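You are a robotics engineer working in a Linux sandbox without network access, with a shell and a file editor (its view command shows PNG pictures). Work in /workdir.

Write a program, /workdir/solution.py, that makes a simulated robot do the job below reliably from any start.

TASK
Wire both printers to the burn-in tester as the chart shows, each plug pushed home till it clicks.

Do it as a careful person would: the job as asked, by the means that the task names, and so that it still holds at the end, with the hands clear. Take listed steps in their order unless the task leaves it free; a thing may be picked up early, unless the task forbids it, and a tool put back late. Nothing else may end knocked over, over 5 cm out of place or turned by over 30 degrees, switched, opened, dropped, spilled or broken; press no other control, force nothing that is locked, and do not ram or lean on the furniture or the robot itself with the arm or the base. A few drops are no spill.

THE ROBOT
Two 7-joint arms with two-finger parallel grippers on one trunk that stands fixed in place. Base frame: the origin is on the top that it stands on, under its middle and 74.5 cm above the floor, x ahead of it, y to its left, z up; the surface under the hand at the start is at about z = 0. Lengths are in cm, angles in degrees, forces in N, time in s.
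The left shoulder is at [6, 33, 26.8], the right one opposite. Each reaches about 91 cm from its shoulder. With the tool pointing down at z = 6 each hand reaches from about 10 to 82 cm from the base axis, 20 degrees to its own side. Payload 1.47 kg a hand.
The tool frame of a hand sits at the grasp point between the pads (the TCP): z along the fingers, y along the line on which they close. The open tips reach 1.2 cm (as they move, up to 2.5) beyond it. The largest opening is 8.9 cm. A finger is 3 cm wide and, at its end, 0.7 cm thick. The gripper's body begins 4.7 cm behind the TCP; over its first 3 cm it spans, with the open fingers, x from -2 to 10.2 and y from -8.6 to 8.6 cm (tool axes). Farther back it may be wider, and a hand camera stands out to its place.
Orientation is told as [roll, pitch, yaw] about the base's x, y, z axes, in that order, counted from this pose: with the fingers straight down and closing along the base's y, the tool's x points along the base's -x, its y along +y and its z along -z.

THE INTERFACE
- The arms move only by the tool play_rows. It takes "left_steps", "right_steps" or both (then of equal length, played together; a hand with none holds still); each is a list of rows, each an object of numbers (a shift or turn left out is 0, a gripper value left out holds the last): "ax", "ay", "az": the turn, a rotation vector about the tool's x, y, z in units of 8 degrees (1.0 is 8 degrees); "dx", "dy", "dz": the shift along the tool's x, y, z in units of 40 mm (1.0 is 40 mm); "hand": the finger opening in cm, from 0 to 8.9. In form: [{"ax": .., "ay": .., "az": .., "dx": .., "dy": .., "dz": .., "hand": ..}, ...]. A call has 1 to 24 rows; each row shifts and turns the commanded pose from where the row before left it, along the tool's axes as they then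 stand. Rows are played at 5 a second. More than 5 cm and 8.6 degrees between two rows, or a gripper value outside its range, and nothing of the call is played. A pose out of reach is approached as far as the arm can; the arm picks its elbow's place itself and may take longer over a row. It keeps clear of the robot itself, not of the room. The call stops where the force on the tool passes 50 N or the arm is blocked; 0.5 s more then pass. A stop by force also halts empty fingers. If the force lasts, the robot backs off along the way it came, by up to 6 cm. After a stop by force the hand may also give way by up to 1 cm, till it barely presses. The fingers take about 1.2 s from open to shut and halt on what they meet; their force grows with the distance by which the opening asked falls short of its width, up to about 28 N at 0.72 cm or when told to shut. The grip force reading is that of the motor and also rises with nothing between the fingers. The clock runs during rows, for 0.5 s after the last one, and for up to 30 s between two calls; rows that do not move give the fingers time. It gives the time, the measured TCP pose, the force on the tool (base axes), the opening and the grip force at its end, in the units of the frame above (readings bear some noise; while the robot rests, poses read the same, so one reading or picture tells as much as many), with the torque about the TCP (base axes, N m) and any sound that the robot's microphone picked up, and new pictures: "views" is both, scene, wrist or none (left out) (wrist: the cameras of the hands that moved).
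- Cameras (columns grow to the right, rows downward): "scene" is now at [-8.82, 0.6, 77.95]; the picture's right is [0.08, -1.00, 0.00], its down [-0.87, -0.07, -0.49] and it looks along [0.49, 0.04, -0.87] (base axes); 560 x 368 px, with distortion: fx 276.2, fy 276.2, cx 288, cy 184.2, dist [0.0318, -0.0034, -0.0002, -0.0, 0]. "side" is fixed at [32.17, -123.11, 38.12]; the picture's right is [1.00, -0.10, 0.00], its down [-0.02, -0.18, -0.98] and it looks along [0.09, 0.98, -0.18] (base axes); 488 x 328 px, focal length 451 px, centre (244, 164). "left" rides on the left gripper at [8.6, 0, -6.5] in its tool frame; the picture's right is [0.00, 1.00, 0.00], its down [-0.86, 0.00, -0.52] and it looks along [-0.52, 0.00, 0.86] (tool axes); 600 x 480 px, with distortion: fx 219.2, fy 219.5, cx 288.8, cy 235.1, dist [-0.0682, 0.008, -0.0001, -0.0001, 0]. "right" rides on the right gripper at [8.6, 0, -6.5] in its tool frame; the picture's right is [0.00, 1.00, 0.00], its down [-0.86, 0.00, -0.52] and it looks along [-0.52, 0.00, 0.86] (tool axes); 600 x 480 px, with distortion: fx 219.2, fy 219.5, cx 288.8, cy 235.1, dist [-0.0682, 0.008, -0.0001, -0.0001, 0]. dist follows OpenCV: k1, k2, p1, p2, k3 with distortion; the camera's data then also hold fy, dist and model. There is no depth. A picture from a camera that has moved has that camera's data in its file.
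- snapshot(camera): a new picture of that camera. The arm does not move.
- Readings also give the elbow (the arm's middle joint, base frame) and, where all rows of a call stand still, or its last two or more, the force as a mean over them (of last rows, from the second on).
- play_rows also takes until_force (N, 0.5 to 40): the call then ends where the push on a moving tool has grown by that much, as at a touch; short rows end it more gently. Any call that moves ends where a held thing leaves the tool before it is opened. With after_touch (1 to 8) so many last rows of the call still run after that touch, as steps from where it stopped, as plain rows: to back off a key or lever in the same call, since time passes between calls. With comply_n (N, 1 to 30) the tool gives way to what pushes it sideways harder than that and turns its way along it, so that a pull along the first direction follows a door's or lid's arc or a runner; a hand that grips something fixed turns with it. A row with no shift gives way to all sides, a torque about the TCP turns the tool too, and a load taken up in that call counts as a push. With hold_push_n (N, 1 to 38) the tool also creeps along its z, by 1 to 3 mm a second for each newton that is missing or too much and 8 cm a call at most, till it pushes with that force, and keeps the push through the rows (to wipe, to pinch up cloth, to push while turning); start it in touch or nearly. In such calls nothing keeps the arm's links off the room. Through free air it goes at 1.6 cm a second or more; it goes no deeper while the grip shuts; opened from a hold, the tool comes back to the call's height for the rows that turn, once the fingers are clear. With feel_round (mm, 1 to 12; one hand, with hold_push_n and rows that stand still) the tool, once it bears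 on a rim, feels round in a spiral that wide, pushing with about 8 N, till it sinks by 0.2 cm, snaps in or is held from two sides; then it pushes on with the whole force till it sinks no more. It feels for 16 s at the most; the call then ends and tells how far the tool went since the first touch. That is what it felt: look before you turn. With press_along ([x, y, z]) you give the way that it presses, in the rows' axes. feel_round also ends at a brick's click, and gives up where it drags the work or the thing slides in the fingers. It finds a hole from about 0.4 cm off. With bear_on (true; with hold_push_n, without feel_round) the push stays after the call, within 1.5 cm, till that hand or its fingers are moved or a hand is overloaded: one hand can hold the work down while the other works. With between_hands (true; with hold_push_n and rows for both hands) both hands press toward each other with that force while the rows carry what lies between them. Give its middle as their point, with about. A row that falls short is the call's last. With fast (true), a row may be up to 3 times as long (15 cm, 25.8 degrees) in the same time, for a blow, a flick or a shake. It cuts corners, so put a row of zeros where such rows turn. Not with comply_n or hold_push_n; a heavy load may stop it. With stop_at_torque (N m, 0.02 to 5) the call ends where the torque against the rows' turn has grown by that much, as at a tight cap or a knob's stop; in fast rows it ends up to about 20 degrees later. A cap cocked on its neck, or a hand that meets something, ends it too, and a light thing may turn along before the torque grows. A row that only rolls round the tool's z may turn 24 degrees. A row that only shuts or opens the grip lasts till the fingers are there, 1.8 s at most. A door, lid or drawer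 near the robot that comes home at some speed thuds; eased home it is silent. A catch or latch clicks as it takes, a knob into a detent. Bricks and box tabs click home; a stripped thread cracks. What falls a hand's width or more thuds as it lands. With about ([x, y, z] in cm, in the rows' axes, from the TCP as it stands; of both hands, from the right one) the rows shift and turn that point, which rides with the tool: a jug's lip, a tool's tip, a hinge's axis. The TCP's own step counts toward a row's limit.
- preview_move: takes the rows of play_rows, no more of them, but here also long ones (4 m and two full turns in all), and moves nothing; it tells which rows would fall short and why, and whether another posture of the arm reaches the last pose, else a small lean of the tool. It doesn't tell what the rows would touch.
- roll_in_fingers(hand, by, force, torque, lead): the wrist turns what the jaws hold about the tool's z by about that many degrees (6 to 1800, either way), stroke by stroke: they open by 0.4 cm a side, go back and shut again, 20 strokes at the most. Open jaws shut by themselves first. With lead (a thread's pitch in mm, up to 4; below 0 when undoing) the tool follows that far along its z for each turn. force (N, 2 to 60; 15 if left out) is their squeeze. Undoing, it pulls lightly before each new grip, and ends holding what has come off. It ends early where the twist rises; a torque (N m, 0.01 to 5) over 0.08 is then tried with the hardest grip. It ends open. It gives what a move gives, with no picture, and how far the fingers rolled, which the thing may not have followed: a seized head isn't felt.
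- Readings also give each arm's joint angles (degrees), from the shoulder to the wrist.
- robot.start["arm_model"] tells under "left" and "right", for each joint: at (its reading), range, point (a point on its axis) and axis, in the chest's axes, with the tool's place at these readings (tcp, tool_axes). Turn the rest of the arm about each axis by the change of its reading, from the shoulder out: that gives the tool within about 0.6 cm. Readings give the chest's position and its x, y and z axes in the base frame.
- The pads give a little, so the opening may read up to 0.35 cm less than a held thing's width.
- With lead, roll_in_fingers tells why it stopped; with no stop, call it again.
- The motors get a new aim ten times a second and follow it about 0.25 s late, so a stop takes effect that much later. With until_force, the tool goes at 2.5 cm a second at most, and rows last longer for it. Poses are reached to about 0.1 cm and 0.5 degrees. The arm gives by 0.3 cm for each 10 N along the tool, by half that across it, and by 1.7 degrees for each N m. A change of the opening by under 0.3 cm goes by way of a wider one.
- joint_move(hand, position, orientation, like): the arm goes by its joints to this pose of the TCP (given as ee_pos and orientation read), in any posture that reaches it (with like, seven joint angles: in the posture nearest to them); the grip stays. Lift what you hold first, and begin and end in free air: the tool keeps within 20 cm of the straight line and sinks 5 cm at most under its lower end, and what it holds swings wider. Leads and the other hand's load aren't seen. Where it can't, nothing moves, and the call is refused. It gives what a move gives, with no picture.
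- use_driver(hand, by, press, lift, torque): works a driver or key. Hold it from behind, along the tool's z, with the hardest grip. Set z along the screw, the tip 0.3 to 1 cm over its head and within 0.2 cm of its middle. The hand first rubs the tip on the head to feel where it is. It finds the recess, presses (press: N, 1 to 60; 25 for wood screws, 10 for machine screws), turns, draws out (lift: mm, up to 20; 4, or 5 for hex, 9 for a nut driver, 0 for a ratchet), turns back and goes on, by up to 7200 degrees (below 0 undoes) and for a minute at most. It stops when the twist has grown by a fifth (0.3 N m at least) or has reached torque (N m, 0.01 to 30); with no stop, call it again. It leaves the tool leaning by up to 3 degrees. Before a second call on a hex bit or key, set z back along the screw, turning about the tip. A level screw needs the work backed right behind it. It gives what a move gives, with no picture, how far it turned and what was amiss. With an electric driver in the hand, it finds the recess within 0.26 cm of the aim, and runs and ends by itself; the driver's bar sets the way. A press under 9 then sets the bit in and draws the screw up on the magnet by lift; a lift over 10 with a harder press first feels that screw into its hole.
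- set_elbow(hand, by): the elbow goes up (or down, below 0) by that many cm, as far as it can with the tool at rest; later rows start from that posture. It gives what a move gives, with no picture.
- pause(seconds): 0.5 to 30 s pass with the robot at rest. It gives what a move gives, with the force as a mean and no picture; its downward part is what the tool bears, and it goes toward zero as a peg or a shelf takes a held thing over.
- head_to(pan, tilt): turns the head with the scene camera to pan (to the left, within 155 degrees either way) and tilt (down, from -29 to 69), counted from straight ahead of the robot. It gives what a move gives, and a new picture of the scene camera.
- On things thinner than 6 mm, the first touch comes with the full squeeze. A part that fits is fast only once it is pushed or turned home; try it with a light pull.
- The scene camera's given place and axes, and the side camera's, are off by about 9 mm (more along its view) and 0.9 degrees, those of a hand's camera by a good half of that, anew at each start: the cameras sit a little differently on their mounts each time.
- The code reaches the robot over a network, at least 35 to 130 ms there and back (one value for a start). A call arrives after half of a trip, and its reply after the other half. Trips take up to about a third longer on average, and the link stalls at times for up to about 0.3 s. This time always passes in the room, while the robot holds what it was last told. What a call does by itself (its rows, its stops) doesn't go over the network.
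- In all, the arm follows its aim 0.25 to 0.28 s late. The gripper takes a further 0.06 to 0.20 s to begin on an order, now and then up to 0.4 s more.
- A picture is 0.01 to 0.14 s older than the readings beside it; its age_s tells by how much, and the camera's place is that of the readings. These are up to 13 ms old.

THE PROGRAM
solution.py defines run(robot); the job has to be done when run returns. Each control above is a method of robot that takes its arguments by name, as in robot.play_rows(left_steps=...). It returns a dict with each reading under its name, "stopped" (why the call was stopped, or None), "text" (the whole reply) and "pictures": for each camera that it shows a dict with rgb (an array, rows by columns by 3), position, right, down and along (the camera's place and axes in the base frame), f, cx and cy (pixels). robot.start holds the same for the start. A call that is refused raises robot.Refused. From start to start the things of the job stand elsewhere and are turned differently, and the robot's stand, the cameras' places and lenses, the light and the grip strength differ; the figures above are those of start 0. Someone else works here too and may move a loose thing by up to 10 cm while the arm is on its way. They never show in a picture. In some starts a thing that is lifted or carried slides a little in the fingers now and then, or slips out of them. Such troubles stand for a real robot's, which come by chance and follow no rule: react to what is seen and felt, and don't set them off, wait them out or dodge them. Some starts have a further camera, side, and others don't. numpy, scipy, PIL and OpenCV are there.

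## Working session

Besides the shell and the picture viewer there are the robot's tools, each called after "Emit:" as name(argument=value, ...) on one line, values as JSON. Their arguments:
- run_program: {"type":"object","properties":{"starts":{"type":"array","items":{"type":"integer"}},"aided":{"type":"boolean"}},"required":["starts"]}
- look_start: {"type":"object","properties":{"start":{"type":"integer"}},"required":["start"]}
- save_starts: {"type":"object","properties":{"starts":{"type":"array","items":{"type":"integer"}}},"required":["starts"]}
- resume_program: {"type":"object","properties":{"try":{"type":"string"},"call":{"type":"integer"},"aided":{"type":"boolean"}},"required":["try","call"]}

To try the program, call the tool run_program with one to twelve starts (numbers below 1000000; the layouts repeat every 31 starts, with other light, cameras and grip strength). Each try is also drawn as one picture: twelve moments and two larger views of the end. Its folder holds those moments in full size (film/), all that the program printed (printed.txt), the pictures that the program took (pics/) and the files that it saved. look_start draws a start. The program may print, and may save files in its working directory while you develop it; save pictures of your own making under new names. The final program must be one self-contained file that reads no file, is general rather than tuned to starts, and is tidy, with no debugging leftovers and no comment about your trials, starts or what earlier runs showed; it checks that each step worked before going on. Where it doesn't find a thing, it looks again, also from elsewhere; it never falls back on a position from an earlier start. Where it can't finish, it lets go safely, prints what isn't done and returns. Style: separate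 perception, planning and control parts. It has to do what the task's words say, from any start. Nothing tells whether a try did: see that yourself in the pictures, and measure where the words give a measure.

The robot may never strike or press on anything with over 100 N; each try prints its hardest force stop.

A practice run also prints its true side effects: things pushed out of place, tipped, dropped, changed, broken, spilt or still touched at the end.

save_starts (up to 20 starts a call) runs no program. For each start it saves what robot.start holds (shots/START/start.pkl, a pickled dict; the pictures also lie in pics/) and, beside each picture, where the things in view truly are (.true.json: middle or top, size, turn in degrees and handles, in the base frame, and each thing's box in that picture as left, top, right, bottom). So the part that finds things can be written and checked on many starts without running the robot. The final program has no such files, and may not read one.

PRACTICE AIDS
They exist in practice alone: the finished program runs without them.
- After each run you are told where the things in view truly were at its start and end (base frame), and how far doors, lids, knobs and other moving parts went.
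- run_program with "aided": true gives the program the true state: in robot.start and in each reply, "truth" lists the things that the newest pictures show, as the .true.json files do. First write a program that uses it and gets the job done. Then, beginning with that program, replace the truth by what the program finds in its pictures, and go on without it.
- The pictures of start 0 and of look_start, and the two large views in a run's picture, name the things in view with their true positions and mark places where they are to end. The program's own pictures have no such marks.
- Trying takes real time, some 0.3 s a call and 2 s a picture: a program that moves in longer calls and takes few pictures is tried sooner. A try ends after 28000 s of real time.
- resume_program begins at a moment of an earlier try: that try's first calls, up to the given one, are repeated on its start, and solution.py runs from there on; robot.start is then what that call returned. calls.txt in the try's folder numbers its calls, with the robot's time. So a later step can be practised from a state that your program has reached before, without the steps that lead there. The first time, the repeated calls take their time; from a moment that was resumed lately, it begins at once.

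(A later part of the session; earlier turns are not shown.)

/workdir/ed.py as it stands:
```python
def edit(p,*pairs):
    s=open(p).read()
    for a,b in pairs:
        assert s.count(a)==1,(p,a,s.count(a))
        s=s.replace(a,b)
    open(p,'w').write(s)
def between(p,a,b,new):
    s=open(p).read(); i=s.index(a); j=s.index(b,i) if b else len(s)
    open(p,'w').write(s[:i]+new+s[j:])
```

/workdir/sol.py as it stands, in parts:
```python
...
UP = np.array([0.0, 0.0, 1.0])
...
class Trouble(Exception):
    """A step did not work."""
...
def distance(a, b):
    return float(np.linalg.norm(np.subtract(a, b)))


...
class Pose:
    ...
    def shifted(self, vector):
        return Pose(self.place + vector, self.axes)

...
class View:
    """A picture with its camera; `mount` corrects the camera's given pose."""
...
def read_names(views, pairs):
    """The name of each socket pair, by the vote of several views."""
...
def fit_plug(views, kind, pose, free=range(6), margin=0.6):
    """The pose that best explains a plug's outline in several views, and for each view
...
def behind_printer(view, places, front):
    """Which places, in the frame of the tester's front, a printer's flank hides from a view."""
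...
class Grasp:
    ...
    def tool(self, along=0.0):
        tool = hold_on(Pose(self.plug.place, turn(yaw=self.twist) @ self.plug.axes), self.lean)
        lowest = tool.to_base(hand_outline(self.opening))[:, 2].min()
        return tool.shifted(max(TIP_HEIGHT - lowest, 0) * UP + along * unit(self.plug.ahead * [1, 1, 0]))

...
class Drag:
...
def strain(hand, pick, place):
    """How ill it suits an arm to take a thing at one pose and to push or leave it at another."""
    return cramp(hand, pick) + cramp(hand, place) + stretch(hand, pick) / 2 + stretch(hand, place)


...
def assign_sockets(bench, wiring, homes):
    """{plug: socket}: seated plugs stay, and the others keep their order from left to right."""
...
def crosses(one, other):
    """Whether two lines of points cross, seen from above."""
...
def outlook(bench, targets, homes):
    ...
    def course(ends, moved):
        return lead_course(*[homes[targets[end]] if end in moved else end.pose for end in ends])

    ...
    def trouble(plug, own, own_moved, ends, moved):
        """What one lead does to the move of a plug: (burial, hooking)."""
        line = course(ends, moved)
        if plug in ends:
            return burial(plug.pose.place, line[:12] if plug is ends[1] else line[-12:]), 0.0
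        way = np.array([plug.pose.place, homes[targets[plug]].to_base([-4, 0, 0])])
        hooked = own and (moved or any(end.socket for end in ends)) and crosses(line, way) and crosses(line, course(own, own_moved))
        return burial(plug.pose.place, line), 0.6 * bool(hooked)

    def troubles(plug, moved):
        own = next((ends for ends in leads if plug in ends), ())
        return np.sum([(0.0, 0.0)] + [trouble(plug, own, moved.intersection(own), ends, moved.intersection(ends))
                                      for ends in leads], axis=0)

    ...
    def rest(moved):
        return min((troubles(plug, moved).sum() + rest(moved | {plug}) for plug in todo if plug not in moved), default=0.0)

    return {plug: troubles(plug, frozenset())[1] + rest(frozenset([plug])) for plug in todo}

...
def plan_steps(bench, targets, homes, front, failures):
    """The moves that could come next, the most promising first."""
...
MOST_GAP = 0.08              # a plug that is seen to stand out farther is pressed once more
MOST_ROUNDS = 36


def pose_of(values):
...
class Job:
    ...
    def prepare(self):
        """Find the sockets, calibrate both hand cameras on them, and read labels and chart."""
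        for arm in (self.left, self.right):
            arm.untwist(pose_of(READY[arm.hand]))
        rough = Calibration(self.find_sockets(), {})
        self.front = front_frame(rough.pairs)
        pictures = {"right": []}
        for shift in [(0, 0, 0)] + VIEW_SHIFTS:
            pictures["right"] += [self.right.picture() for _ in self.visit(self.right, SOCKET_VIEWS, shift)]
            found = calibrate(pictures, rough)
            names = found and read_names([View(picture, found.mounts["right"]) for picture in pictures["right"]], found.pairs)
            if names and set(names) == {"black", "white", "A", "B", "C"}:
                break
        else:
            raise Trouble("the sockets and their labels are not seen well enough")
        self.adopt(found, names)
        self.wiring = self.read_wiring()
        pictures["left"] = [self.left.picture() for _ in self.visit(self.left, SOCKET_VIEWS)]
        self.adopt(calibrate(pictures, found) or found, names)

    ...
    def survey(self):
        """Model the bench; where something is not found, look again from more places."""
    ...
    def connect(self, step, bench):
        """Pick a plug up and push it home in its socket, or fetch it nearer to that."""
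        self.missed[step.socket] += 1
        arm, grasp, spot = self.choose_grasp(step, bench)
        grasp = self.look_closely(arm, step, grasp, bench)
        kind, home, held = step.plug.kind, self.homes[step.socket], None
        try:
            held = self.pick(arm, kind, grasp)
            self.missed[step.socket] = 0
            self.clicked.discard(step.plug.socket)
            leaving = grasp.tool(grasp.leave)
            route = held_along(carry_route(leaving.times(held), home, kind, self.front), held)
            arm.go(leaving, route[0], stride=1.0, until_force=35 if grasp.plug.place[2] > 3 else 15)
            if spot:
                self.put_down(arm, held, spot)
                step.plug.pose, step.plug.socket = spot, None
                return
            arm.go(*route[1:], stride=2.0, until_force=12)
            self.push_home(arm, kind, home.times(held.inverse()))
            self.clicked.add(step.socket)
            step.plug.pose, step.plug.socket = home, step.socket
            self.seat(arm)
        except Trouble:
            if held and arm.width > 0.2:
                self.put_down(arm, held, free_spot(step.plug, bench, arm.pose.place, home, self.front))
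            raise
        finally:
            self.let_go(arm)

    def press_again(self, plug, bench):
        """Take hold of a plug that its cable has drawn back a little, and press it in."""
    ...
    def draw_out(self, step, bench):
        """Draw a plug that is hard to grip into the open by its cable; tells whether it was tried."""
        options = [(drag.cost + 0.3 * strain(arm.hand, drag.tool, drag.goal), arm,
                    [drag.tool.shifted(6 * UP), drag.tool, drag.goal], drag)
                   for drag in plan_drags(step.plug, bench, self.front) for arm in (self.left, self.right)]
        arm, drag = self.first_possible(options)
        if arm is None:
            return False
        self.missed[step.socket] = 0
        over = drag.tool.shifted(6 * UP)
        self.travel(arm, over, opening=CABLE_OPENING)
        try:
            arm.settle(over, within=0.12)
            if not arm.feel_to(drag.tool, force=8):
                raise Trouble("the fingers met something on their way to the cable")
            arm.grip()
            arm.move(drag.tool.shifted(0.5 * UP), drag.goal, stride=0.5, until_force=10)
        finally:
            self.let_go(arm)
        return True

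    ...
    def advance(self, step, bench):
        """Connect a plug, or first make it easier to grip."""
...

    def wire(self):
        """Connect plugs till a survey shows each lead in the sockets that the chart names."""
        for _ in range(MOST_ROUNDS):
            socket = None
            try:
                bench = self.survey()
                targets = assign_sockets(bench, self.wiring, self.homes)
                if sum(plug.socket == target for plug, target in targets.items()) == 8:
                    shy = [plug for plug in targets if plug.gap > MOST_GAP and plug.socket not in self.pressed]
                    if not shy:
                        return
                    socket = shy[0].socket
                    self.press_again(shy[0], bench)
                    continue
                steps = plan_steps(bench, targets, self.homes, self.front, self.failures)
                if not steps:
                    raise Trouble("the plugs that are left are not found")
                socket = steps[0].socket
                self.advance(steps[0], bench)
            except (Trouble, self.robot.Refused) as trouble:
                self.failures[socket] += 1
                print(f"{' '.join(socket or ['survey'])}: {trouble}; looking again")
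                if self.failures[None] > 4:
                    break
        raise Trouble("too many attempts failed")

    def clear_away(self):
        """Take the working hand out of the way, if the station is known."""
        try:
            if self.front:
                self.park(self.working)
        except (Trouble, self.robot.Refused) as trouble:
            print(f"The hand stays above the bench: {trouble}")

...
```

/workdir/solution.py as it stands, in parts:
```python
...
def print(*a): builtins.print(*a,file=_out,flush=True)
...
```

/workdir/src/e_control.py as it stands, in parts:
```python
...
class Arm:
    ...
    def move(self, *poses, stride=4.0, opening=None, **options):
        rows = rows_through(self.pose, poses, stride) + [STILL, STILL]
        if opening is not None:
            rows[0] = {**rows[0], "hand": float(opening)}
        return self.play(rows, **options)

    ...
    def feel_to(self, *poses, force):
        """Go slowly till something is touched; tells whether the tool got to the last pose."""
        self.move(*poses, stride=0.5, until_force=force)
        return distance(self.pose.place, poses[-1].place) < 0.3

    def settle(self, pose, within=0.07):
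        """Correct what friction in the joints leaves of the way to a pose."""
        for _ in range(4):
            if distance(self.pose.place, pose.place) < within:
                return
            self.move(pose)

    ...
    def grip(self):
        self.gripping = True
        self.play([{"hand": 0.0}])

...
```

```bash
cd /workdir && cat src/c_leads.py; cat dev_tail.py; cat mk.sh ed.py log.sh
```

```text
# ----------------------------------------------------------------------------
# Perception: plugs and cables
# ----------------------------------------------------------------------------

CELL = 0.2
GRID_X, GRID_Y = np.arange(-40, 13, CELL), np.arange(-56, 56, CELL)
GRID_Z = np.arange(0.2, 7.0, 0.3)
EDGE_RADIUS = 0.12
FLAT, ALONG = (0, 1, 5), (0,)    # the freedoms of a plug on the table, and in a socket


@dataclass(eq=False)
class Plug:
    """A plug; its pose sits in the middle of its body, with x toward the pin."""
    kind: str
    pose: Pose
    socket: tuple = None     # (name, kind) once it is home in one
    gap: float = 0.0         # by how much it stands out of that socket

    @property
    def tail(self):
        return self.pose.to_base([-BODY_LENGTH / 2 - BOOT_LENGTH, 0, 0])

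    def points(self):
        """Points all over the body and the pin."""
        half = BODY_WIDTH[self.kind] / 2
        body = itertools.product(np.linspace(-1.4, 1.4, 11), np.linspace(-half, half, 5), (-0.6, 0, 0.6))
        pin = itertools.product(1.4 + np.linspace(0, PIN_LENGTH[self.kind], 5), np.array([-0.6, 0, 0.6]) * half, [0])
        return self.pose.to_base(list(body) + list(pin))


@dataclass
class Lead:
    ends: list               # its two plugs; None for one that is not found
    cable: np.ndarray        # its course from the first to the second, if traced

    def course_from(self, plug):
        return self.cable if plug is self.ends[0] or self.cable is None else self.cable[::-1]

    def mate(self, plug):
        return self.ends[1] if plug is self.ends[0] else self.ends[0]


def outline_distance(pixels, corners):
    """Distance of pixels from the convex outline of some corners; below 0 inside."""
    hull = corners[cv2.convexHull(corners.astype(np.float32), returnPoints=False)[:, 0]]
    edges = np.roll(hull, -1, axis=0) - hull
    normals = np.stack([edges[:, 1], -edges[:, 0]], axis=1) / (np.linalg.norm(edges, axis=1)[:, None] + 1e-9)
    return (pixels @ normals.T - (hull * normals).sum(axis=1)).max(axis=1)


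def plug_distance(view, pixels, kind, pose):
    """Distance of pixels from the outline of a plug's coloured parts; below 0 inside."""
    half = np.array([BODY_LENGTH, BODY_WIDTH[kind], BODY_HEIGHT]) / 2 - EDGE_RADIUS
    body = view.project(pose.to_base(half * list(itertools.product((-1, 1), repeat=3))))
    ring = np.array([[0, np.cos(a), np.sin(a)] for a in np.arange(8) * np.pi / 4])
    boot = np.r_[0.36 * ring - [BODY_LENGTH / 2, 0, 0], 0.29 * ring - [BODY_LENGTH / 2 + BOOT_LENGTH, 0, 0]]
    rounding = EDGE_RADIUS * view.focal[0] / view.pose.to_local(pose.place)[2]
    return np.minimum(outline_distance(pixels, body) - rounding,
                      outline_distance(pixels, view.project(pose.to_base(boot))))


def plug_window(view, kind, pose, margin):
    """Usable pixels near a plug's outline, and how much of its colour each shows."""
    corners = view.project(pose.to_base(list(itertools.product((-2.6, 1.6), (-0.9, 0.9), (-0.8, 0.8)))))
    if corners.min() < -100:
        return np.zeros((0, 2)), np.zeros(0)
    margin *= view.focal[0] / view.pose.to_local(pose.place)[2]
    low = np.maximum(corners.min(axis=0) - margin, 0).astype(int)
    high = np.minimum(corners.max(axis=0) + margin, view.clear.shape[::-1]).astype(int)
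    u, v = (grid.ravel() for grid in np.meshgrid(np.arange(low[0], high[0]), np.arange(low[1], high[1])))
    pixels = np.stack([u, v], axis=1).astype(float)
    other = view.colour[DATA if kind == POWER else POWER]
    usable = (view.clear[v, u] > 0) & (other[v, u] < 0.3) & (plug_distance(view, pixels, kind, pose) < margin)
    return pixels[usable], view.colour[kind][v[usable], u[usable]]


def fit_plug(views, kind, pose, free=range(6), margin=0.6):
    """The pose that best explains a plug's outline in several views, and for each view
    that sees it the share of that outline which is not in the plug's colour.
    `free` lists which of the three shifts and three turns may change."""
    windows = [(view, *plug_window(view, kind, pose, margin)) for view in views]
    windows = [window for window in windows if len(window[1]) > 100]
    if not windows:
        return pose, []
    ways = np.eye(6)[list(free)]

    def cost(change, blur):
        moved = pose.nudged(change @ ways)
        misfits = [(np.clip(0.5 - plug_distance(view, pixels, kind, moved) / blur, 0, 1) - seen)
                   for view, pixels, seen in windows]
        lying = [3 * (moved.place[2] - BODY_HEIGHT / 2), 8 * moved.axes[2, 0], 20 * moved.axes[2, 1]]
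        return np.concatenate(misfits + [lying])

    def slopes(change, blur):
        return np.stack([(cost(change + step, blur) - cost(change - step, blur)) / 0.02
                         for step in 0.01 * np.eye(len(ways))], axis=1)

    change = np.zeros(len(ways))
    for blur in (5.0, 2.0):
        change = least_squares(cost, change, slopes, args=(blur,), x_scale=ways @ [1, 1, 1, .5, .5, .5], max_nfev=12).x
    pose = pose.nudged(change @ ways)
    insides = [seen[plug_distance(view, pixels, kind, pose) < -0.7] for view, pixels, seen in windows]
    return pose, [float(np.mean(inside < 0.5)) for inside in insides if len(inside) > 20]


def among_devices(places):
    """Which places, in the frame of the tester's front, lie in the row of devices."""
    return (places[..., 0] > -0.1) & (np.abs(places[..., 1]) < ROW_HALF_WIDTH)


def behind_printer(view, places, front):
    """Which places, in the frame of the tester's front, a printer's flank hides from a view."""
    eye = front.to_local(view.pose.place)
    rays = places - eye
    part = (np.sign(places[:, 1]) * ROW_HALF_WIDTH - eye[1]) / (rays[:, 1] + 1e-6)
    depth, _, height = (eye + part[:, None] * rays).T
    return (part > 0) & (part < 1) & (depth > -0.3) & (height < DEVICE_HEIGHT + 0.3)


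def carve(views, front):
    """For each kind of lead, the cells of the grid that every view shows as coloured,
    and those among them on whose colour the views agree."""
    cells = np.stack(np.meshgrid(GRID_X, GRID_Y, GRID_Z, indexing="ij"), axis=-1).astype(np.float32)
    places = cells.reshape(-1, 3)
    points = front.to_base(places).astype(np.float32)
    alive = np.flatnonzero(~among_devices(places))
    sights, yellow = np.zeros(len(points), np.int8), np.zeros(len(points), np.float32)
    for view in views:
        u, v = np.rint(view.project(points[alive])).astype(int).T
        seen = (u >= 0) & (v >= 0) & (u < view.clear.shape[1]) & (v < view.clear.shape[0])
        seen[seen] = (view.clear[v[seen], u[seen]] > 0) & ~behind_printer(view, places[alive[seen]], front)
        power, data = (view.colour[kind][v[seen], u[seen]] for kind in KINDS)
        sights[alive[seen]] += 1
        yellow[alive[seen]] += np.sign(data - power)
        alive = np.delete(alive, np.flatnonzero(seen)[power + data < 0.22])
    alive = alive[sights[alive] >= 2]
    solids = {kind: np.zeros(cells.shape[:3], bool) for kind in KINDS}
    solids[POWER].flat[alive[yellow[alive] <= 0]] = True
    solids[DATA].flat[alive[yellow[alive] >= 0]] = True
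    return solids, {kind: solids[kind] & (np.abs(yellow) >= 2).reshape(cells.shape[:3]) for kind in KINDS}


def grid_points(solid, front):
    i, j, k = np.nonzero(solid)
    return front.to_base(np.stack([GRID_X[i], GRID_Y[j], GRID_Z[k]], axis=1))


def plug_guesses(solid, front):
    """Rough poses of plugs, best first: a thick body with a boot at one end only."""
    thick = ndimage.binary_opening(solid, np.ones((3, 3, 3)))
    body, anything = thick.any(axis=2).astype(np.float32), solid.any(axis=2).astype(np.float32)
    x, y = np.meshgrid(*[np.arange(-16, 17) * CELL] * 2, indexing="ij")
    yaws, scores = np.arange(0, 360, 7.5), []
    for yaw in np.radians(yaws):
        along, across = x * np.cos(yaw) + y * np.sin(yaw), np.abs(y * np.cos(yaw) - x * np.sin(yaw))

        def mean_of(image, zone):
            return cv2.filter2D(image, -1, (zone / zone.sum()).astype(np.float32), borderType=cv2.BORDER_CONSTANT)

        scores.append(mean_of(body, (np.abs(along) < 1.3) & (across < 0.62))
                      - 0.5 * mean_of(body, (np.abs(along) < 2.6) & (across > 0.9) & (across < 1.3))
                      + 0.3 * mean_of(anything, (along < -1.7) & (along > -3.0) & (across < 0.25))
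                      - 0.3 * mean_of(anything, (along > 1.8) & (along < 2.8) & (across < 0.6)))
    best, best_yaw = np.max(scores, axis=0), yaws[np.argmax(scores, axis=0)]
    guesses = []
    for i, j in sorted(zip(*np.nonzero((best == ndimage.maximum_filter(best, 7)) & (best > 0.6))),
                       key=lambda cell: -best[cell]):
        heights = GRID_Z[thick[i, j]] if thick[i, j].any() else [0.0]
        place = [GRID_X[i], GRID_Y[j], max(np.min(heights) + 0.3, BODY_HEIGHT / 2)]
        guesses.append(front.times(Pose(np.array(place), turn(yaw=best_yaw[i, j]))))
    return guesses


def find_plugs(views, solid, front, kind, seated):
    """The loose plugs of one kind, beside those that are seated in sockets."""
    def is_new(pose):
        return (all(distance(pose.place, plug.pose.place) > 1.2 and not overlaps(pose, plug.pose) for plug in plugs)
                and not hidden_by_plugs(views, pose.place[None], plugs)[0])

    plugs = list(seated)
    for guess in plug_guesses(solid, front)[:10]:
        if len(plugs) == 4:
            break
        if all(distance(guess.place, plug.pose.place) > 1.2 for plug in plugs):
            places = front.to_local(Plug(kind, guess).points())
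            pose, bare = fit_plug([view for view in views if not behind_printer(view, places, front).any()], kind, guess)
            if max(bare, default=1.0) < 0.2 and is_new(pose) and not among_devices(front.to_local(pose.place)):
                plugs.append(Plug(kind, pose))
    return plugs[len(seated):]


def overlaps(pose, other):
    return bool((np.abs(other.to_local(pose.place)) < [3.0, 1.0, 1.2]).all())


def trace_cables(own, other, front, plugs):
    """{(a, b): (cost, path)}: the smoothest way along the colour from plug a to plug b."""
    steps = np.array([(3, 0), (3, 1), (2, 2), (1, 3), (0, 3), (-1, 3), (-2, 2), (-3, 1)])
    steps = np.r_[steps, -steps]
    toll = np.where(own, 0.0, np.where(other, 0.7, 5.0))
    for plug in plugs:
        cells = grid_cells(plug.points(), front)
        toll[tuple(cells.T)] = 3.0
    cells = np.argwhere(ndimage.binary_dilation(own, iterations=8))
    number = np.full(own.shape, -1)
    number[tuple(cells.T)] = np.arange(len(cells))
    sources, targets, costs = [], [], []
    for k, step in enumerate(steps):
        ends = np.clip(cells + step, 0, np.array(own.shape) - 1)
        valid = number[tuple(ends.T)] >= 0
        cost = CELL * np.hypot(*step) * (0.1 + (toll[tuple(ends.T)] + toll[tuple(((cells + ends) // 2).T)]) / 2)
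        for bend in (-1, 0, 1):
            sources.append(np.flatnonzero(valid) * 16 + (k + bend) % 16)
            targets.append(number[tuple(ends[valid].T)] * 16 + k)
            costs.append(cost[valid] + 0.25 * abs(bend))
    graph = sparse.csr_matrix((np.concatenate(costs), (np.concatenate(sources), np.concatenate(targets))),
                              shape=(16 * len(cells),) * 2)

    def nodes(plug, way):
        near = np.flatnonzero(np.linalg.norm(cells - grid_cells(plug.tail, front), axis=1) < 2.1)
        aligned = np.flatnonzero(steps @ (way * plug.pose.ahead @ front.axes)[:2] > 2.5)
        return (near[:, None] * 16 + aligned).ravel()

    found = {}
    for a, plug in enumerate(plugs[:-1]):
        if not len(nodes(plug, -1)):
            continue
        total, before, _ = dijkstra(graph, indices=nodes(plug, -1), min_only=True, return_predecessors=True)
        for b in range(a + 1, len(plugs)):
            ends = nodes(plugs[b], 1)
            if len(ends) and np.isfinite(total[ends].min()):
                chain = [ends[np.argmin(total[ends])]]
                while before[chain[-1]] >= 0:
                    chain.append(before[chain[-1]])
                i, j = cells[np.array(chain[::-1]) // 16].T
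                path = front.to_base(np.stack([GRID_X[i], GRID_Y[j], np.full(len(i), CABLE_RADIUS)], axis=1))
                length = np.linalg.norm(np.diff(path, axis=0), axis=1).sum()
                found[a, b] = (total[chain[0]] + 1.5 * max(abs(length - CABLE_LENGTH) - 1.5, 0), path)
    return found


def grid_cells(points, front):
    cells = np.rint((front.to_local(points)[..., :2] - [GRID_X[0], GRID_Y[0]]) / CELL).astype(int)
    return np.clip(cells, 0, [len(GRID_X) - 1, len(GRID_Y) - 1])


def shift_since(known, ends):
    """How far the ends of two leads would have moved since they were known; seated ones count more."""
    before = known[0].ends + known[1].ends
    orders = [first + second for one, other in itertools.permutations(ends)
              for first in (one, one[::-1]) for second in (other, other[::-1])]
    return min(sum((3.0 if old.socket else 0.5) * min(distance(old.pose.place, new.pose.place), 12.0)
                   for old, new in zip(before, order) if old and new) for order in orders)


def join_plugs(plugs, traces, known):
    """Pair up to four plugs into two leads, and tell whether that pairing is beyond doubt."""
    def ends_of(pairing):
        return [[plugs[i] if i < len(plugs) else None for i in pair] for pair in pairing]

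    def cost(pairing):
        traced = sum(min(traces[pair][0], 40.0) if pair in traces else 40.0 for pair in pairing)
        return traced + (shift_since(known, ends_of(pairing)) if known else 0.0)

    best, second, _ = sorted([((0, 1), (2, 3)), ((0, 2), (1, 3)), ((0, 3), (1, 2))], key=cost)
    leads = [Lead(ends, traces[pair][1] if pair in traces else None) for pair, ends in zip(best, ends_of(best))]
    return leads, bool(cost(second) - cost(best) > 4.0)


@dataclass
class Bench:
    """What lies and hangs in front of the devices."""
    plugs: list
    leads: dict              # the two leads of each kind
    sure: dict               # for each kind, whether its plugs are paired beyond doubt
    cables: np.ndarray       # points of all cables

    @property
    def complete(self):
        return len(self.plugs) == 8 and all(self.sure.values())

    def lead_of(self, plug):
        return next(lead for lead in self.leads[plug.kind] if plug in lead.ends)


def seated_plugs(views, homes):
    """The plugs in the sockets where they clicked, unless the views show them gone.
    One that has come loose stays in the list, without its socket."""
    plugs = []
    for (name, kind), home in homes.items():
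        pose, bare = fit_plug(views, kind, home, ALONG)
        if not bare or np.median(bare) < 0.35:
            gap = -home.to_local(pose.place)[0]
            plugs.append(Plug(kind, home, (name, kind), gap) if gap < 0.24 else Plug(kind, pose))
    return plugs


def model_bench(views, front, homes, known):
    """`homes` tells where plugs should be seated, `known` how the leads were last seen."""
    solids, agreed = carve(views, front)
    seated = seated_plugs(views, homes)
    plugs, cables, leads, sure = [], [], {}, {}
    for kind, other in (KINDS, KINDS[::-1]):
        ends = [plug for plug in seated if plug.kind == kind]
        ends += find_plugs(views, solids[kind], front, kind, ends)
        traces = trace_cables(solids[kind].any(axis=2), solids[other].any(axis=2), front, ends)
        leads[kind], sure[kind] = join_plugs(ends, traces, known.get(kind))
        points = grid_points(agreed[kind], front)
        cables.append(points[~hidden_by_plugs(views, points, ends)])
        plugs += ends
    return Bench(plugs, leads, sure, np.concatenate(cables))


def still_coloured(views, points):
    """Which points none of the views shows bare."""
    kept = np.ones(len(points), bool)
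    for view in views if len(points) else []:
        colour = cv2.dilate(view.colour[POWER] + view.colour[DATA], np.ones((5, 5), np.uint8))
        kept &= view.sample(np.where(view.clear > 0, colour, np.float32(1)), points[None], outside=1.0)[0] > 0.22
    return kept


def hidden_by_plugs(views, points, plugs):
    """Which carved points owe their colour to a plug in all views that show them."""
    hidden = np.zeros(len(points), bool)
    for plug in plugs:
        near = np.flatnonzero(np.linalg.norm(points - plug.pose.place, axis=1) < 5)
        on_plug = np.zeros(len(near), int)
        off_plug = np.zeros(len(near), int)
        for view in views:
            pixels = view.project(points[near])
            seen = view.sample(view.clear, points[None, near])[0] > 0 if len(near) else np.zeros(0, bool)
            if seen.any():
                covered = plug_distance(view, pixels, plug.kind, plug.pose) < 2.0
                on_plug += seen & covered
                off_plug += seen & ~covered
        hidden[near[(on_plug > 0) & (off_plug <= 1)]] = True
    return hidden




# ---- development only ----
import pickle, time, functools
np.set_printoptions(precision=2, suppress=True, linewidth=200)
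LOG=[]
def _pics(views): return [dict(p={k:v for k,v in w.picture.items()},clear=np.packbits(w.clear>0),pose=(w.pose.place,w.pose.axes)) for w in views]
def _wrap(cls,name,after,before=None):
    static=isinstance(cls.__dict__[name],staticmethod)
    f=getattr(cls,name)
    def g(self,*a,**k):
        if before: before(self,*a)
        try: r=f(*a,**k) if static else f(self,*a,**k)
        except Trouble as t:
            after(self,t,*a); raise
        after(self,r,*a); return r
    setattr(cls,name,g)
def _t(job): return 't%.0f'%job.right.readings['time']
def _stop(arm): return (arm.readings.get("stopped") or "").split('; the commanded')[0].replace('stopped in ','').replace('the force on the tool changed by as much as was asked','force').replace('\n',' ')[:110]
def _st(arm): return '%s %s F%s w%.2f %s %s'%(arm.hand[0],arm.pose.place,arm.reading('contact_force').round(),arm.width,_stop(arm),arm.heard)
_init=Job.__init__
def init(self,robot):
    global JOB; JOB=self; _init(self,robot)
Job.__init__=init
def _prep(job,r): print(_t(job),'prepare',job.front.place if job.front else None,job.wiring,'wall',job.wall,'left' if job.left.mount is not None else 'NO LEFT')
_cal=calibrate
def calibrate(pictures,start):
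    c=_cal(pictures,start); print('cal',{k:len(v) for k,v in pictures.items()},c and c.pairs.mean(axis=(0,1))); return c
_mb=model_bench
N=[0]
def model_bench(views,front,homes,known):
    b=_mb(views,front,homes,known); N[0]+=1
    pickle.dump(dict(views=_pics(views),front=(front.place,front.axes),homes={k:(v.place,v.axes) for k,v in JOB.homes.items()},clicked=list(homes),known={k:[[e and (e.pose.place,e.socket) for e in l.ends] for l in v] for k,v in known.items()},wiring=JOB.wiring,wall=JOB.wall,left=JOB.left.mount,right=JOB.right.mount),open('survey%02d.pkl'%N[0],'wb'))
    n=sum(p.socket is not None for p in b.plugs)
    print(_t(JOB),'survey',N[0],len(views),'views',len(b.plugs),'plugs',n,'seated of',len(homes),'' if b.complete and n==len(homes) else 'DOUBT %s'%list(b.sure.values()))
    return b
def _arm(job,r,step,b): print(' step',*step.socket,job.front.to_local(step.plug.pose.place),'yaw %.0f'%heading(step.plug.pose.ahead),'cost %.2f grasp %.2f'%(step.cost,step.grasps[0].cost), r if isinstance(r,Trouble) else '%s strain %.1f lean %d %s'%(r[0].hand,strain(r[0].hand,r[1].tool(),hold_on(job.homes[step.socket])),r[1].lean,'FETCH' if r[2] else ''))
def _close(job,g,arm,step,*a):
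    if isinstance(g,Trouble): return
    p=g.plug; print('  close d',step.plug.pose.to_local(p.place),'z %.2f pitch %.0f'%(p.place[2],np.degrees(p.ahead[2])),'open %.1f twist %d slide %.1f leave %.1f cost %.2f'%(g.opening,g.twist,g.slide,g.leave,g.cost))
def _held(job,arm,*a):
    if arm.width<1.9 and HELD_PICS:
        LOG.append(dict(view=_pics([arm.look()])[0],tool=(arm.pose.place,arm.pose.axes),width=arm.width,n=N[0])); pickle.dump(LOG,open('held.pkl','wb'))
HELD_PICS=True
def _pick(j,r,arm,*a):
    arm.heard=''; print('  pick',_st(arm),r if isinstance(r,Trouble) else r.place-a[1].held(a[1].tool()).place); _held(j,arm)
_wrap(Job,'prepare',_prep); _wrap(Job,'choose_grasp',_arm); _wrap(Job,'look_closely',_close); _wrap(Job,'pick',_pick)
_wrap(Job,'push_home',lambda j,r,arm,kind,goal: print('  push',_st(arm),'off',arm.pose.place-goal.place,r or ''),_held)
_wrap(Job,'draw_out',lambda j,r,step,b: print('  DRAG',*step.socket,j.front.to_local(step.plug.pose.place),'hind %.2f'%step.hindrance,r,j.working.hand))
_wrap(Job,'press_again',lambda j,r,p,b: print('  REPRESS',*p.socket,'%.2f'%p.gap,r))
P0=[0]
_wrap(Job,'seat',lambda j,r,arm: print('  seat',arm.pose.place-P0[0],_stop(arm)),lambda j,arm: P0.__setitem__(0,arm.pose.place))
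_wrap(Job,'put_down',lambda j,r,arm,*a: print('  PUT',_st(arm)))
_play=Arm.play
W=[99,99]
def play(self,rows,**k):
    p=self.pose.place; r=_play(self,rows,**k); s=self.readings.get('stopped') or ''
    if k.get('hold_push_n')==22: pass
    elif 'hold_push_n' in k: print('  FEEL' if 'feel_round' in k else '  PRESS','from',p,_st(self))
    elif s and 'as much as was asked' not in s: print('  STOP',_st(self))
    if k.get('until_force')==6 and s and self.width>1.9: print('  HOOKED',_st(self))
    h=str(self.readings.get('heard') or '')
    if h and h!='snap' and 'snap' not in h: print('  HEARD',h,self.pose.place)
    e=self.reading('elbow'); W[0]=min(W[0],e[2])
    if self.hand=='left': W[1]=min(W[1],JOB.wall-e[1])
    return r
Arm.play=play
_un=Arm.untwist
def untwist(self,pose):
    a=self.reading('joint angles'); _un(self,pose); print('  untwist',self.hand,a.astype(int),self.reading('joint angles').astype(int),_stop(self))
Arm.untwist=untwist
_reach=Arm.reaches
def reaches(self,*poses):
    rows = rows_through(self.pose, poses, stride=400.0, swing=400.0)
    t=self.robot.preview_move(**{f"{self.hand}_steps": rows})["text"]; ok="every row is in reach" in t
    if not ok: print('  unreach',self.hand[0],*['(%.0f %.0f %.0f r%.0f a%.0f)'%(*p.place,*wrist_of(self.hand,p)[::2]) for p in poses],t.split('\n')[0][:230])
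    return ok
Arm.reaches=reaches
_go=Arm.go
def go(self,*poses,**k):
    try: _go(self,*poses,**k)
    except Trouble:
        if not self.readings['stopped']: print('  SHORT',self.pose.place,poses[-1].place,self.reading('joint angles').astype(int),self.readings['text'].split('\n')[0][:200])
        raise
Arm.go=go
RESUME=None
def _mount(d):
    m=View(d['p']).given.inverse().times(Pose(*d['pose'])); return np.r_[m.place,Rotation.from_matrix(m.axes).as_rotvec()]
if RESUME:
    def prepare(job):
        D=RESUME; job.front=Pose(*map(np.array,D['front'])); job.homes={k:Pose(*map(np.array,v)) for k,v in D['homes'].items()}; job.wiring=D['wiring']; job.wall=D['wall']
        job.clicked=set(D['clicked']); job.known={k:[Lead([e and Plug(k,Pose(np.array(e[0]),np.eye(3)),e[1]) for e in l],None) for l in v] for k,v in D['known'].items()}
        job.right.mount=np.array(D['right']); job.left.mount=np.array(D['left']); job.working=job.right
    Job.prepare=prepare
    mat_left_edge=lambda v:0
    _V=View
    def init(self,robot):
        global JOB; JOB=self
        robot.start.setdefault('pictures',{})['scene']=robot.snapshot(camera='scene')['pictures']['scene']; 
        r=robot.pause(seconds=.5); r['pictures']=robot.start['pictures']; robot.start.update(r); _init(self,robot)
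    Job.__init__=init
import builtins
_out=open('log.txt','w')
def print(*a): builtins.print(*a,file=_out,flush=True)
_run=run
def run(robot):
    try: _run(robot)
    finally:
        L=open('log.txt').read().splitlines()
        builtins.print('surveys',N[0],*['%s %d'%(k,sum(k in l for l in L)) for k in ('looking','FEEL',' PRESS','REPRESS','DRAG','STOP','DOUBT','HOOKED','HEARD','SHORT','unreach','FETCH') if any(k in l for l in L)],'elbow z %.0f wall %.0f'%tuple(W),[l[:150] for l in L if l.startswith(('Both','Not fin'))])
cd /workdir; cat src/*.py > sol.py; cat sol.py dev_tail.py > solution.py
def edit(p,*pairs):
    s=open(p).read()
    for a,b in pairs:
        assert s.count(a)==1,(p,a,s.count(a))
        s=s.replace(a,b)
    open(p,'w').write(s)
def between(p,a,b,new):
    s=open(p).read(); i=s.index(a); j=s.index(b,i) if b else len(s)
    open(p,'w').write(s[:i]+new+s[j:])
# usage: log.sh rundir : compact log
cut -c1-260 $1/log.txt | sed -e 's/ (right hand)//; s/ (left hand)//; s/np.False_/F/g; s/np.True_/T/g; s/  */ /g; s/; looking again//; s/\[ /[/g' 
```

```bash
cd /workdir && cat src/b_station.py; ls runs | tail -30
```

```text
# ----------------------------------------------------------------------------
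# Perception: cameras
# ----------------------------------------------------------------------------

class View:
    """A picture with its camera; `mount` corrects the camera's given pose."""

    def __init__(self, picture, mount=np.zeros(6)):
        self.picture = picture
        self.rgb = np.asarray(picture["rgb"], np.float32)
        u, _, vt = np.linalg.svd(np.array([picture["right"], picture["down"], picture["along"]]).T)
        self.given = Pose(np.array(picture["position"], float), u @ vt)
        self.pose = self.given.nudged(mount)
        self.focal = np.array([picture["f"], picture.get("fy", picture["f"])])
        self.centre = np.array([picture["cx"], picture["cy"]])
        self.lens = np.asarray(picture.get("dist", np.zeros(5)), float)
        red, green, blue = np.moveaxis(self.rgb, 2, 0)
        self.light = self.rgb.min(axis=2)
        redness = (red - green) / (red + green + 20)
        yellowness = (green - blue) / (green + blue + 20)
        cover = np.clip((np.maximum(redness, yellowness) - 0.05) / 0.26, 0, 1)
        is_yellow = yellowness > redness
        self.colour = {POWER: cover * ~is_yellow, DATA: cover * is_yellow}
        self.clear = np.ones(self.light.shape, np.uint8)

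    def mask_gripper(self, tool, opening):
        """Mark the pixels that the gripper's links and fingers may hide."""
        self.clear[LINK_ROWS:] = 0
        for side in (-1, 1):
            corners = itertools.product((-1.7, 1.7), side * (opening / 2 + np.array([-0.2, 1.7])), (-3.0, 2.7))
            outline = cv2.convexHull(self.project(tool.to_base(list(corners))).astype(np.int32))
            cv2.fillConvexPoly(self.clear, outline, 0)

    def project(self, points, pose=None):
        """Pixels of base-frame points; those out of sight land far outside."""
        local = (pose or self.pose).to_local(points)
        depth = np.maximum(local[..., 2], 1e-3)
        x, y = local[..., 0] / depth, local[..., 1] / depth
        r2 = x * x + y * y
        k1, k2, p1, p2, k3 = self.lens
        bent = np.minimum(r2, 4.0)
        gain = 1 + bent * (k1 + bent * (k2 + bent * k3))
        u = x * gain + 2 * p1 * x * y + p2 * (r2 + 2 * x * x)
        v = y * gain + p1 * (r2 + 2 * y * y) + 2 * p2 * x * y
        pixels = np.stack([u, v], axis=-1) * self.focal + self.centre
        return np.where(r2[..., None] < 6.0, pixels, -1e4)

    def sample(self, image, points, outside=0.0):
        """Values of an image of this view at a 2-D array of base-frame points."""
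        pixels = self.project(points).astype(np.float32)
        return cv2.remap(image, pixels[..., 0], pixels[..., 1], cv2.INTER_LINEAR,
                         borderMode=cv2.BORDER_CONSTANT, borderValue=outside)


def upright_grid(pose, half_width, low, high, step):
    """Points of a pose's y-z plane, laid out as a picture seen from the front."""
    y, z = np.meshgrid(np.arange(half_width, -half_width, -step), np.arange(high, low, -step))
    return pose.to_base(np.stack([np.zeros_like(y), y, z], axis=-1))


# ----------------------------------------------------------------------------
# Perception: sockets, labels and chart
# ----------------------------------------------------------------------------

def socket_score(view, points, kind, left):
    """How much each point looks like the dark middle of a socket on a light panel."""
    if kind == POWER:
        inner = [(0, 0)]
        angles = np.arange(8) * np.pi / 4
        outer = list(zip(0.6 * np.cos(angles), 0.7 * np.sin(angles)))
    else:
        inner = [(-0.42, 0), (0, 0), (0.42, 0)]
        outer = [(y, z) for y in (-1.0, -0.35, 0.35, 1.0) for z in (-0.8, 0.8)] + [(-1, 0), (1, 0)]

    def light(offsets):
        return [view.sample(view.light, points + y * left + z * UP) for y, z in offsets]

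    ring = light(outer)
    return (np.min(ring, axis=0) - np.max(light(inner), axis=0)) / (np.mean(ring, axis=0) + 10)


def find_socket_pairs(view):
    """Rough places [power, data] of the socket pairs in a row, from left to right."""
    near = view.pose.place
    x, y = np.meshgrid(np.arange(8, 45, 0.15), np.arange(-45, 45, 0.12))
    points = np.stack([near[0] + x, near[1] + y, np.full_like(x, SOCKET_HEIGHT)], axis=-1)
    peaks = {}
    for kind in KINDS:
        score = socket_score(view, points, kind, np.array([0.0, 1.0, 0.0]))
        is_peak = (score == ndimage.maximum_filter(score, 15)) & (score > 0.16)
        peaks[kind] = list(zip(points[is_peak], score[is_peak]))
    pairs = []
    for data, data_score in peaks[DATA]:
        mates = [(score, power) for power, score in peaks[POWER]
                 if power[1] > data[1] and abs(heading(power - data) - 90) < 35
                 and min(abs(distance(power, data) / gap - 1) for gap in (CHANNEL_GAP, PRINTER_GAP)) < 0.13]
        if mates:
            score, power = max(mates, key=lambda mate: mate[0])
            pairs.append((data_score + score, np.array([power, data])))
    best, best_score = [], 0.0
    for (_, a), (_, b) in itertools.combinations(pairs, 2):
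        across = np.cross(unit(a.mean(axis=0) - b.mean(axis=0)), UP)
        row = [(score, pair) for score, pair in pairs if np.abs((pair - a[1]) @ across).max() < 0.8]
        if sum(score for score, _ in row) > best_score:
            best, best_score = [pair for _, pair in row], sum(score for score, _ in row)
    return sorted(best, key=lambda pair: -pair[0, 1])


def is_channel(pair):
    return distance(*pair) < (CHANNEL_GAP + PRINTER_GAP) / 2


def front_frame(pairs):
    """Frame on the table under the middle of the tester's front; x points into it."""
    points = np.reshape(pairs, (-1, 3))
    left = np.linalg.svd(points[:, :2] - points[:, :2].mean(axis=0))[2][0]
    middle = np.mean([pair for pair in pairs if is_channel(pair)], axis=(0, 1))
    return Pose(middle * [1, 1, 0], turn(yaw=heading(left * np.sign(left[1])) - 90))


def socket_pixel(view, place, kind, axes):
    """The exact pixel of the middle of a socket expected at `place`, or None."""
    step = 0.04
    points = upright_grid(Pose(place, axes), 1.3, -1.0, 1.0, step)
    light = view.sample(view.light, points)
    bright, dark = np.percentile(light, 70), np.percentile(light, 2)
    if light.min() <= 0 and dark <= 0 or dark > 0.7 * bright:
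        return None
    count, labels, stats, _ = cv2.connectedComponentsWithStats((light < (bright + dark) / 2).astype(np.uint8))
    for label in range(1, count):
        x, y, width, height, _ = stats[label]
        inside = x > 2 and y > 2 and x + width < light.shape[1] - 2 and y + height < light.shape[0] - 2
        if inside and np.abs(np.array([width, height]) * step - SOCKET_SIZE[kind]).max() < 0.22:
            weight = np.clip(1.5 - 2 * (light - dark) / (bright - dark), 0, 1)
            weight *= ndimage.binary_dilation(labels == label, iterations=3)
            return view.project(np.tensordot(weight, points, 2) / weight.sum())
    return None


def sight_sockets(view, pairs, reach):
    """Pixels of the sockets, sought within `reach` of their expected places."""
    axes = front_frame(pairs).axes
    shifts = upright_grid(Pose(np.zeros(3), axes), reach, -reach, reach, 0.1)
    scores = {(i, j): np.maximum(socket_score(view, shifts + pair[j], kind, axes[:, 1]), 0)
              for i, pair in enumerate(pairs) for j, kind in enumerate(KINDS)}
    agreed = sum(ndimage.maximum_filter(score, 7) for score in scores.values())
    near_best = ndimage.binary_dilation(agreed >= 0.95 * agreed.max(), iterations=5)
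    sights = {}
    for (i, j), score in scores.items():
        best = np.unravel_index(np.argmax(score * near_best), score.shape)
        if score[best] > 0.15 and near_best[best]:
            pixel = socket_pixel(view, pairs[i][j] + shifts[best], KINDS[j], axes)
            if pixel is not None:
                sights[i, j] = pixel
    return sights


@dataclass
class Calibration:
    pairs: np.ndarray        # places of the sockets
    mounts: dict             # for each hand, the correction of its camera's pose


def calibrate(pictures, start):
    """Fit the cameras' mounts and the sockets' places to {hand: pictures from many sides}.
    Gives None unless the result explains the pictures and rests on enough of them."""
    hands, pairs = list(pictures), np.array(start.pairs)
    mounts = np.array([start.mounts.get(hand, np.zeros(6)) for hand in hands])
    for reach in (2.2, 0.8, 0.5):
        views = [(k, View(picture, mounts[k])) for k, hand in enumerate(hands) for picture in pictures[hand]]
        sights = [(k, view, sight_sockets(view, pairs, reach)) for k, view in views]
        sights = [(k, view, tuple(np.transpose(list(seen))), np.array(list(seen.values())))
                  for k, view, seen in sights if seen]
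        if any(sum(k == sight[0] for sight in sights) < 4 for k in range(len(hands))):
            return None

        def split(values):
            return values[:mounts.size].reshape(mounts.shape), values[mounts.size:].reshape(pairs.shape)

        def misfits(changes, places):
            return np.concatenate([view.project(places[which], view.given.nudged(changes[k])) - pixels
                                   for k, view, which, pixels in sights])

        def cost(values):
            changes, places = split(values)
            return np.r_[misfits(changes, places).ravel(), (changes * np.repeat([0.1, 8], 3)).ravel(),
                         0.03 * (places - pairs).ravel()]

        mounts, pairs = split(least_squares(cost, np.r_[mounts.ravel(), pairs.ravel()], loss="soft_l1", f_scale=0.3).x)
    errors = np.linalg.norm(misfits(mounts, pairs), axis=1)
    cameras = np.concatenate([np.full(len(pixels), k) for k, _, _, pixels in sights])
    counts = np.zeros(pairs.shape[:2], int)
    np.add.at(counts, tuple(np.concatenate([which for _, _, which, _ in sights], axis=1)[:, errors < 1.0]), 1)
    fits = all(np.median(errors[cameras == k]) < 0.5 for k in range(len(hands)))
    return Calibration(pairs, dict(zip(hands, mounts))) if fits and counts.min() >= 2 else None


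def glyph_shape(ink, mask):
    """The ink within the box of a mask, scaled to a fixed size and to unit contrast."""
    x, y, width, height = cv2.boundingRect(mask.astype(np.uint8))
    shape = cv2.resize(ink[y:y + height, x:x + width].astype(np.float32), (20, 24), interpolation=cv2.INTER_AREA)
    shape = cv2.GaussianBlur(shape, (0, 0), 1.0)
    return unit((shape - shape.mean()).ravel())


def read_letter(grey):
    """The big dark letter in a light patch, or None if it is unclear."""
    models = {letter: cv2.putText(np.zeros((120, 120), np.uint8), letter, (20, 100),
                                  cv2.FONT_HERSHEY_SIMPLEX, 3, 255, 12) for letter in "ABC"}
    bright, dark = np.percentile(grey, 80), np.percentile(grey, 3)
    rows, columns = grey.shape
    for level in (0.5, 0.4, 0.3, 0.6):
        _, labels, stats, _ = cv2.connectedComponentsWithStats((grey < dark + level * (bright - dark)).astype(np.uint8))
        whole = [label for label, (x, y, width, height, _) in enumerate(stats)
                 if label and x > 0 and y > 0 and x + width < columns and y + height < rows
                 and height > 0.35 * rows and 0.7 < width / height < 1.25]
        if whole:
            shape = glyph_shape(bright - grey, labels == max(whole, key=lambda label: stats[label, 4]))
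            likeness = {letter: float(shape @ glyph_shape(model, model > 127)) for letter, model in models.items()}
            second, best = sorted(likeness, key=likeness.get)[-2:]
            if likeness[best] > 0.6 and likeness[best] > likeness[second] + 0.15:
                return best
    return None


def read_name(view, pair, axes):
    """A channel's letter or a printer's colour, from what stands above its sockets."""
    middle = Pose(pair.mean(axis=0), axes)
    grey = view.rgb.mean(axis=2)
    if is_channel(pair):
        return read_letter(view.sample(grey, upright_grid(middle, 2.4, 1.2, 4.8, 0.06)))
    panel = np.median(view.sample(grey, upright_grid(middle, 4.0, 0.7, 1.4, 0.1)))
    housing = np.median(view.sample(grey, upright_grid(middle, 4.0, 2.1, 3.3, 0.1)))
    return "black" if 0 < housing < 0.8 * panel else "white" if housing > 1.15 * panel > 0 else None


def read_names(views, pairs):
    """The name of each socket pair, by the vote of several views."""
    axes = front_frame(pairs).axes
    names = []
    for pair in pairs:
        votes = [read_name(view, pair, axes) for view in views
                 if len(sight_sockets(view, pairs, 0.3).keys() & {(len(names), 0), (len(names), 1)}) == 2]
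        votes = [vote for vote in votes if vote]
        names.append(max(set(votes), key=votes.count) if votes else None)
    return names


def read_chart(view, front):
    """{printer's colour: channel}.  A row is a printer's box, a red line and a channel's box."""
    step = 0.1
    points = upright_grid(front.shifted(23 * front.ahead), 40, 13, 55, step)
    rgb = view.sample(view.rgb, points)
    grey = rgb.mean(axis=2)
    red, green, blue = np.moveaxis(rgb, 2, 0)
    redness = (red - green - 0.5 * (green - blue)) / (red + green + 20)
    redness -= ndimage.median_filter(redness, size=(25, 1))
    redness = cv2.blur(redness, (7, 3))
    is_red = redness > np.maximum(0.35 * ndimage.maximum_filter(redness, (15, 121)), 0.025)
    lines = cv2.morphologyEx(is_red.astype(np.uint8), cv2.MORPH_OPEN, np.ones((1, 20), np.uint8))
    wiring = {}
    for x, y, length, thickness, _ in cv2.connectedComponentsWithStats(lines)[2][1:]:
        if length * step < 8 or thickness > length / 5:
            continue

        def patch(left, right, top, bottom):
            level = y + thickness / 2
            return grey[max(int(level + top * length), 0):int(level + bottom * length),
                        max(int(x + left * length), 0):int(x + right * length)]

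        printer, channel = patch(-0.55, -0.07, -0.08, 0.3), patch(1.04, 1.54, -0.1, 0.42)
        if printer.size and channel.size:
            is_dark = np.median(printer) < 0.6 * np.median(patch(0.05, 0.95, 0.05, 0.2))
            wiring["black" if is_dark else "white"] = read_letter(channel)
    complete = len(wiring) == 2 and None not in wiring.values() and len(set(wiring.values())) == 2
    return wiring if complete else None


def mat_left_edge(view):
    """How far to the left the blue mat is seen to reach: the wall is no nearer."""
    x, y = np.meshgrid(np.arange(20, 65, 0.5), np.arange(20, 90, 0.5))
    red, _, blue = np.moveaxis(view.sample(view.rgb, np.stack([x, y, np.zeros_like(x)], axis=-1)), 2, 0)
    blueness = (blue - red) / (blue + red + 20)
    is_mat = blueness > 0.7 * np.percentile(blueness, 90)
    reached = y[ndimage.binary_opening(is_mat, iterations=3)]
    return float(reached.max()) if reached.size else 0.0


015_start32
015_start50
015_start98
016_start117
017_start159
017_start167
017_start171
017_start177
017_start179
017_start181
017_start182
017_start183
018_start157
018_start158
018_start160
018_start170
018_start175
018_start176
018_start178
018_start180
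019_start178
020_start178
021_start178
022_start161
022_start162
022_start163
022_start164
022_start165
022_start166
022_start188
```

```bash
cd /workdir && cp -r src src_w4 && cat > e1.py <<'EOF'
from ed import *
edit('src/e_control.py',
("""        self.move(*poses, stride=0.5, until_force=force)
        return distance(self.pose.place, poses[-1].place) < 0.3
""","""        return self.move(*poses, stride=0.5, until_force=force) or distance(self.pose.place, poses[-1].place) < 0.3
"""))
edit('src/f_job.py',
("""            names = found and read_names([View(picture, found.mounts["right"]) for picture in pictures["right"]], found.pairs)
            if names and set(names) == {"black", "white", "A", "B", "C"}:
                break
""","""            if found:
                names = read_names([View(picture, found.mounts["right"]) for picture in pictures["right"]], found.pairs)
                if set(names) == {"black", "white", "A", "B", "C"}:
                    break
"""),
("""        options = [(drag.cost + 0.3 * strain(arm.hand, drag.tool, drag.goal), arm,
                    [drag.tool.shifted(6 * UP), drag.tool, drag.goal], drag)
""","""        options = [(drag.cost + 0.3 * strain(arm.hand, drag.tool, drag.goal) + 0.5 * self.tries[arm.hand, step.socket],
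                    arm, [drag.tool.shifted(6 * UP), drag.tool, drag.goal], drag)
"""),
("""        self.missed[step.socket] = 0
        over = drag""","""        self.missed[step.socket] = 0
        self.tries[arm.hand, step.socket] += 1
        over = drag"""),
("""                raise Trouble("the fingers met something on their way to the cable")
            arm.grip()
""","""                raise Trouble("the fingers met something on their way to the cable")
            arm.settle(drag.tool, within=0.2)
            arm.grip()
"""))
between('src/f_job.py','    def wire(self):','    def clear_away','''    def work_round(self):
        """Survey the bench and take the next step; tells whether the survey shows nothing left to do."""
        bench = self.survey()
        targets = assign_sockets(bench, self.wiring, self.homes)
        if sum(plug.socket == target for plug, target in targets.items()) == 8:
            shy = [plug for plug in targets if plug.gap > MOST_GAP and plug.socket not in self.pressed]
            if shy:
                self.press_again(shy[0], bench)
            return not shy
        steps = plan_steps(bench, targets, self.homes, self.front, self.failures)
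        if not steps:
            raise Trouble("the plugs that are left are not found")
        try:
            self.advance(steps[0], bench)
        except (Trouble, self.robot.Refused) as trouble:
            self.failures[steps[0].socket] += 1
            print(f"{' '.join(steps[0].socket)}: {trouble}; looking again")
        return False

    def wire(self):
        """Connect plugs till a survey shows each lead in the sockets that the chart names."""
        setbacks = 0
        for _ in range(MOST_ROUNDS):
            try:
                if self.work_round():
                    return
            except (Trouble, self.robot.Refused) as trouble:
                setbacks += 1
                if setbacks > MOST_SETBACKS:
                    raise
                print(f"{trouble}; looking again")
        raise Trouble("too many attempts failed")

''')
edit('src/f_job.py',("MOST_ROUNDS = 36\n","MOST_ROUNDS = 36\nMOST_SETBACKS = 5            # rounds that do not get as far as a step\n"))
edit('src/c_leads.py',
("""            pose, bare = fit_plug([view for view in views if not behind_printer(view, places, front).any()], kind, guess)
""","""            open_views = [view for view in views if not behind_printer(view, places, front).any()]
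            pose, bare = fit_plug(open_views, kind, guess)
"""))
edit('src/d_plan.py',
("""        hooked = own and (moved or any(end.socket for end in ends)) and crosses(line, way) and crosses(line, course(own, own_moved))
""","""        hanging = moved or any(end.socket for end in ends)
        hooked = own and hanging and crosses(line, way) and crosses(line, course(own, own_moved))
"""),
("""        return min((troubles(plug, moved).sum() + rest(moved | {plug}) for plug in todo if plug not in moved), default=0.0)
""","""        return min((troubles(plug, moved).sum() + rest(moved | {plug}) for plug in todo if plug not in moved),
                   default=0.0)
"""))
EOF
python e1.py && sh mk.sh && awk 'length>120{print FILENAME":"FNR": "length}' src/*.py; python -c "import ast;ast.parse(open('solution.py').read())"; python - <<'EOF'
import ast,re,collections
s=open('/workdir/sol.py').read(); t=ast.parse(s)
names=[n.name for n in ast.walk(t) if isinstance(n,(ast.FunctionDef,ast.ClassDef))]
for n in t.body:
    if isinstance(n,ast.Assign):
        for x in n.targets: names+= [y.id for y in ast.walk(x) if isinstance(y,ast.Name)]
    if isinstance(n,(ast.Import,ast.ImportFrom)): names+=[a.asname or a.name for a in n.names]
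print([n for n in names if len(re.findall(r'\b'+n+r'\b',s))<2])
for l in (13,14,17,18,29,30,0,5,15,20,22,25): print(l, 217+l, end=' | ')
EOF
```

```text
['run']
13 230 | 14 231 | 17 234 | 18 235 | 29 246 | 30 247 | 0 217 | 5 222 | 15 232 | 20 237 | 22 239 | 25 242 | 
```

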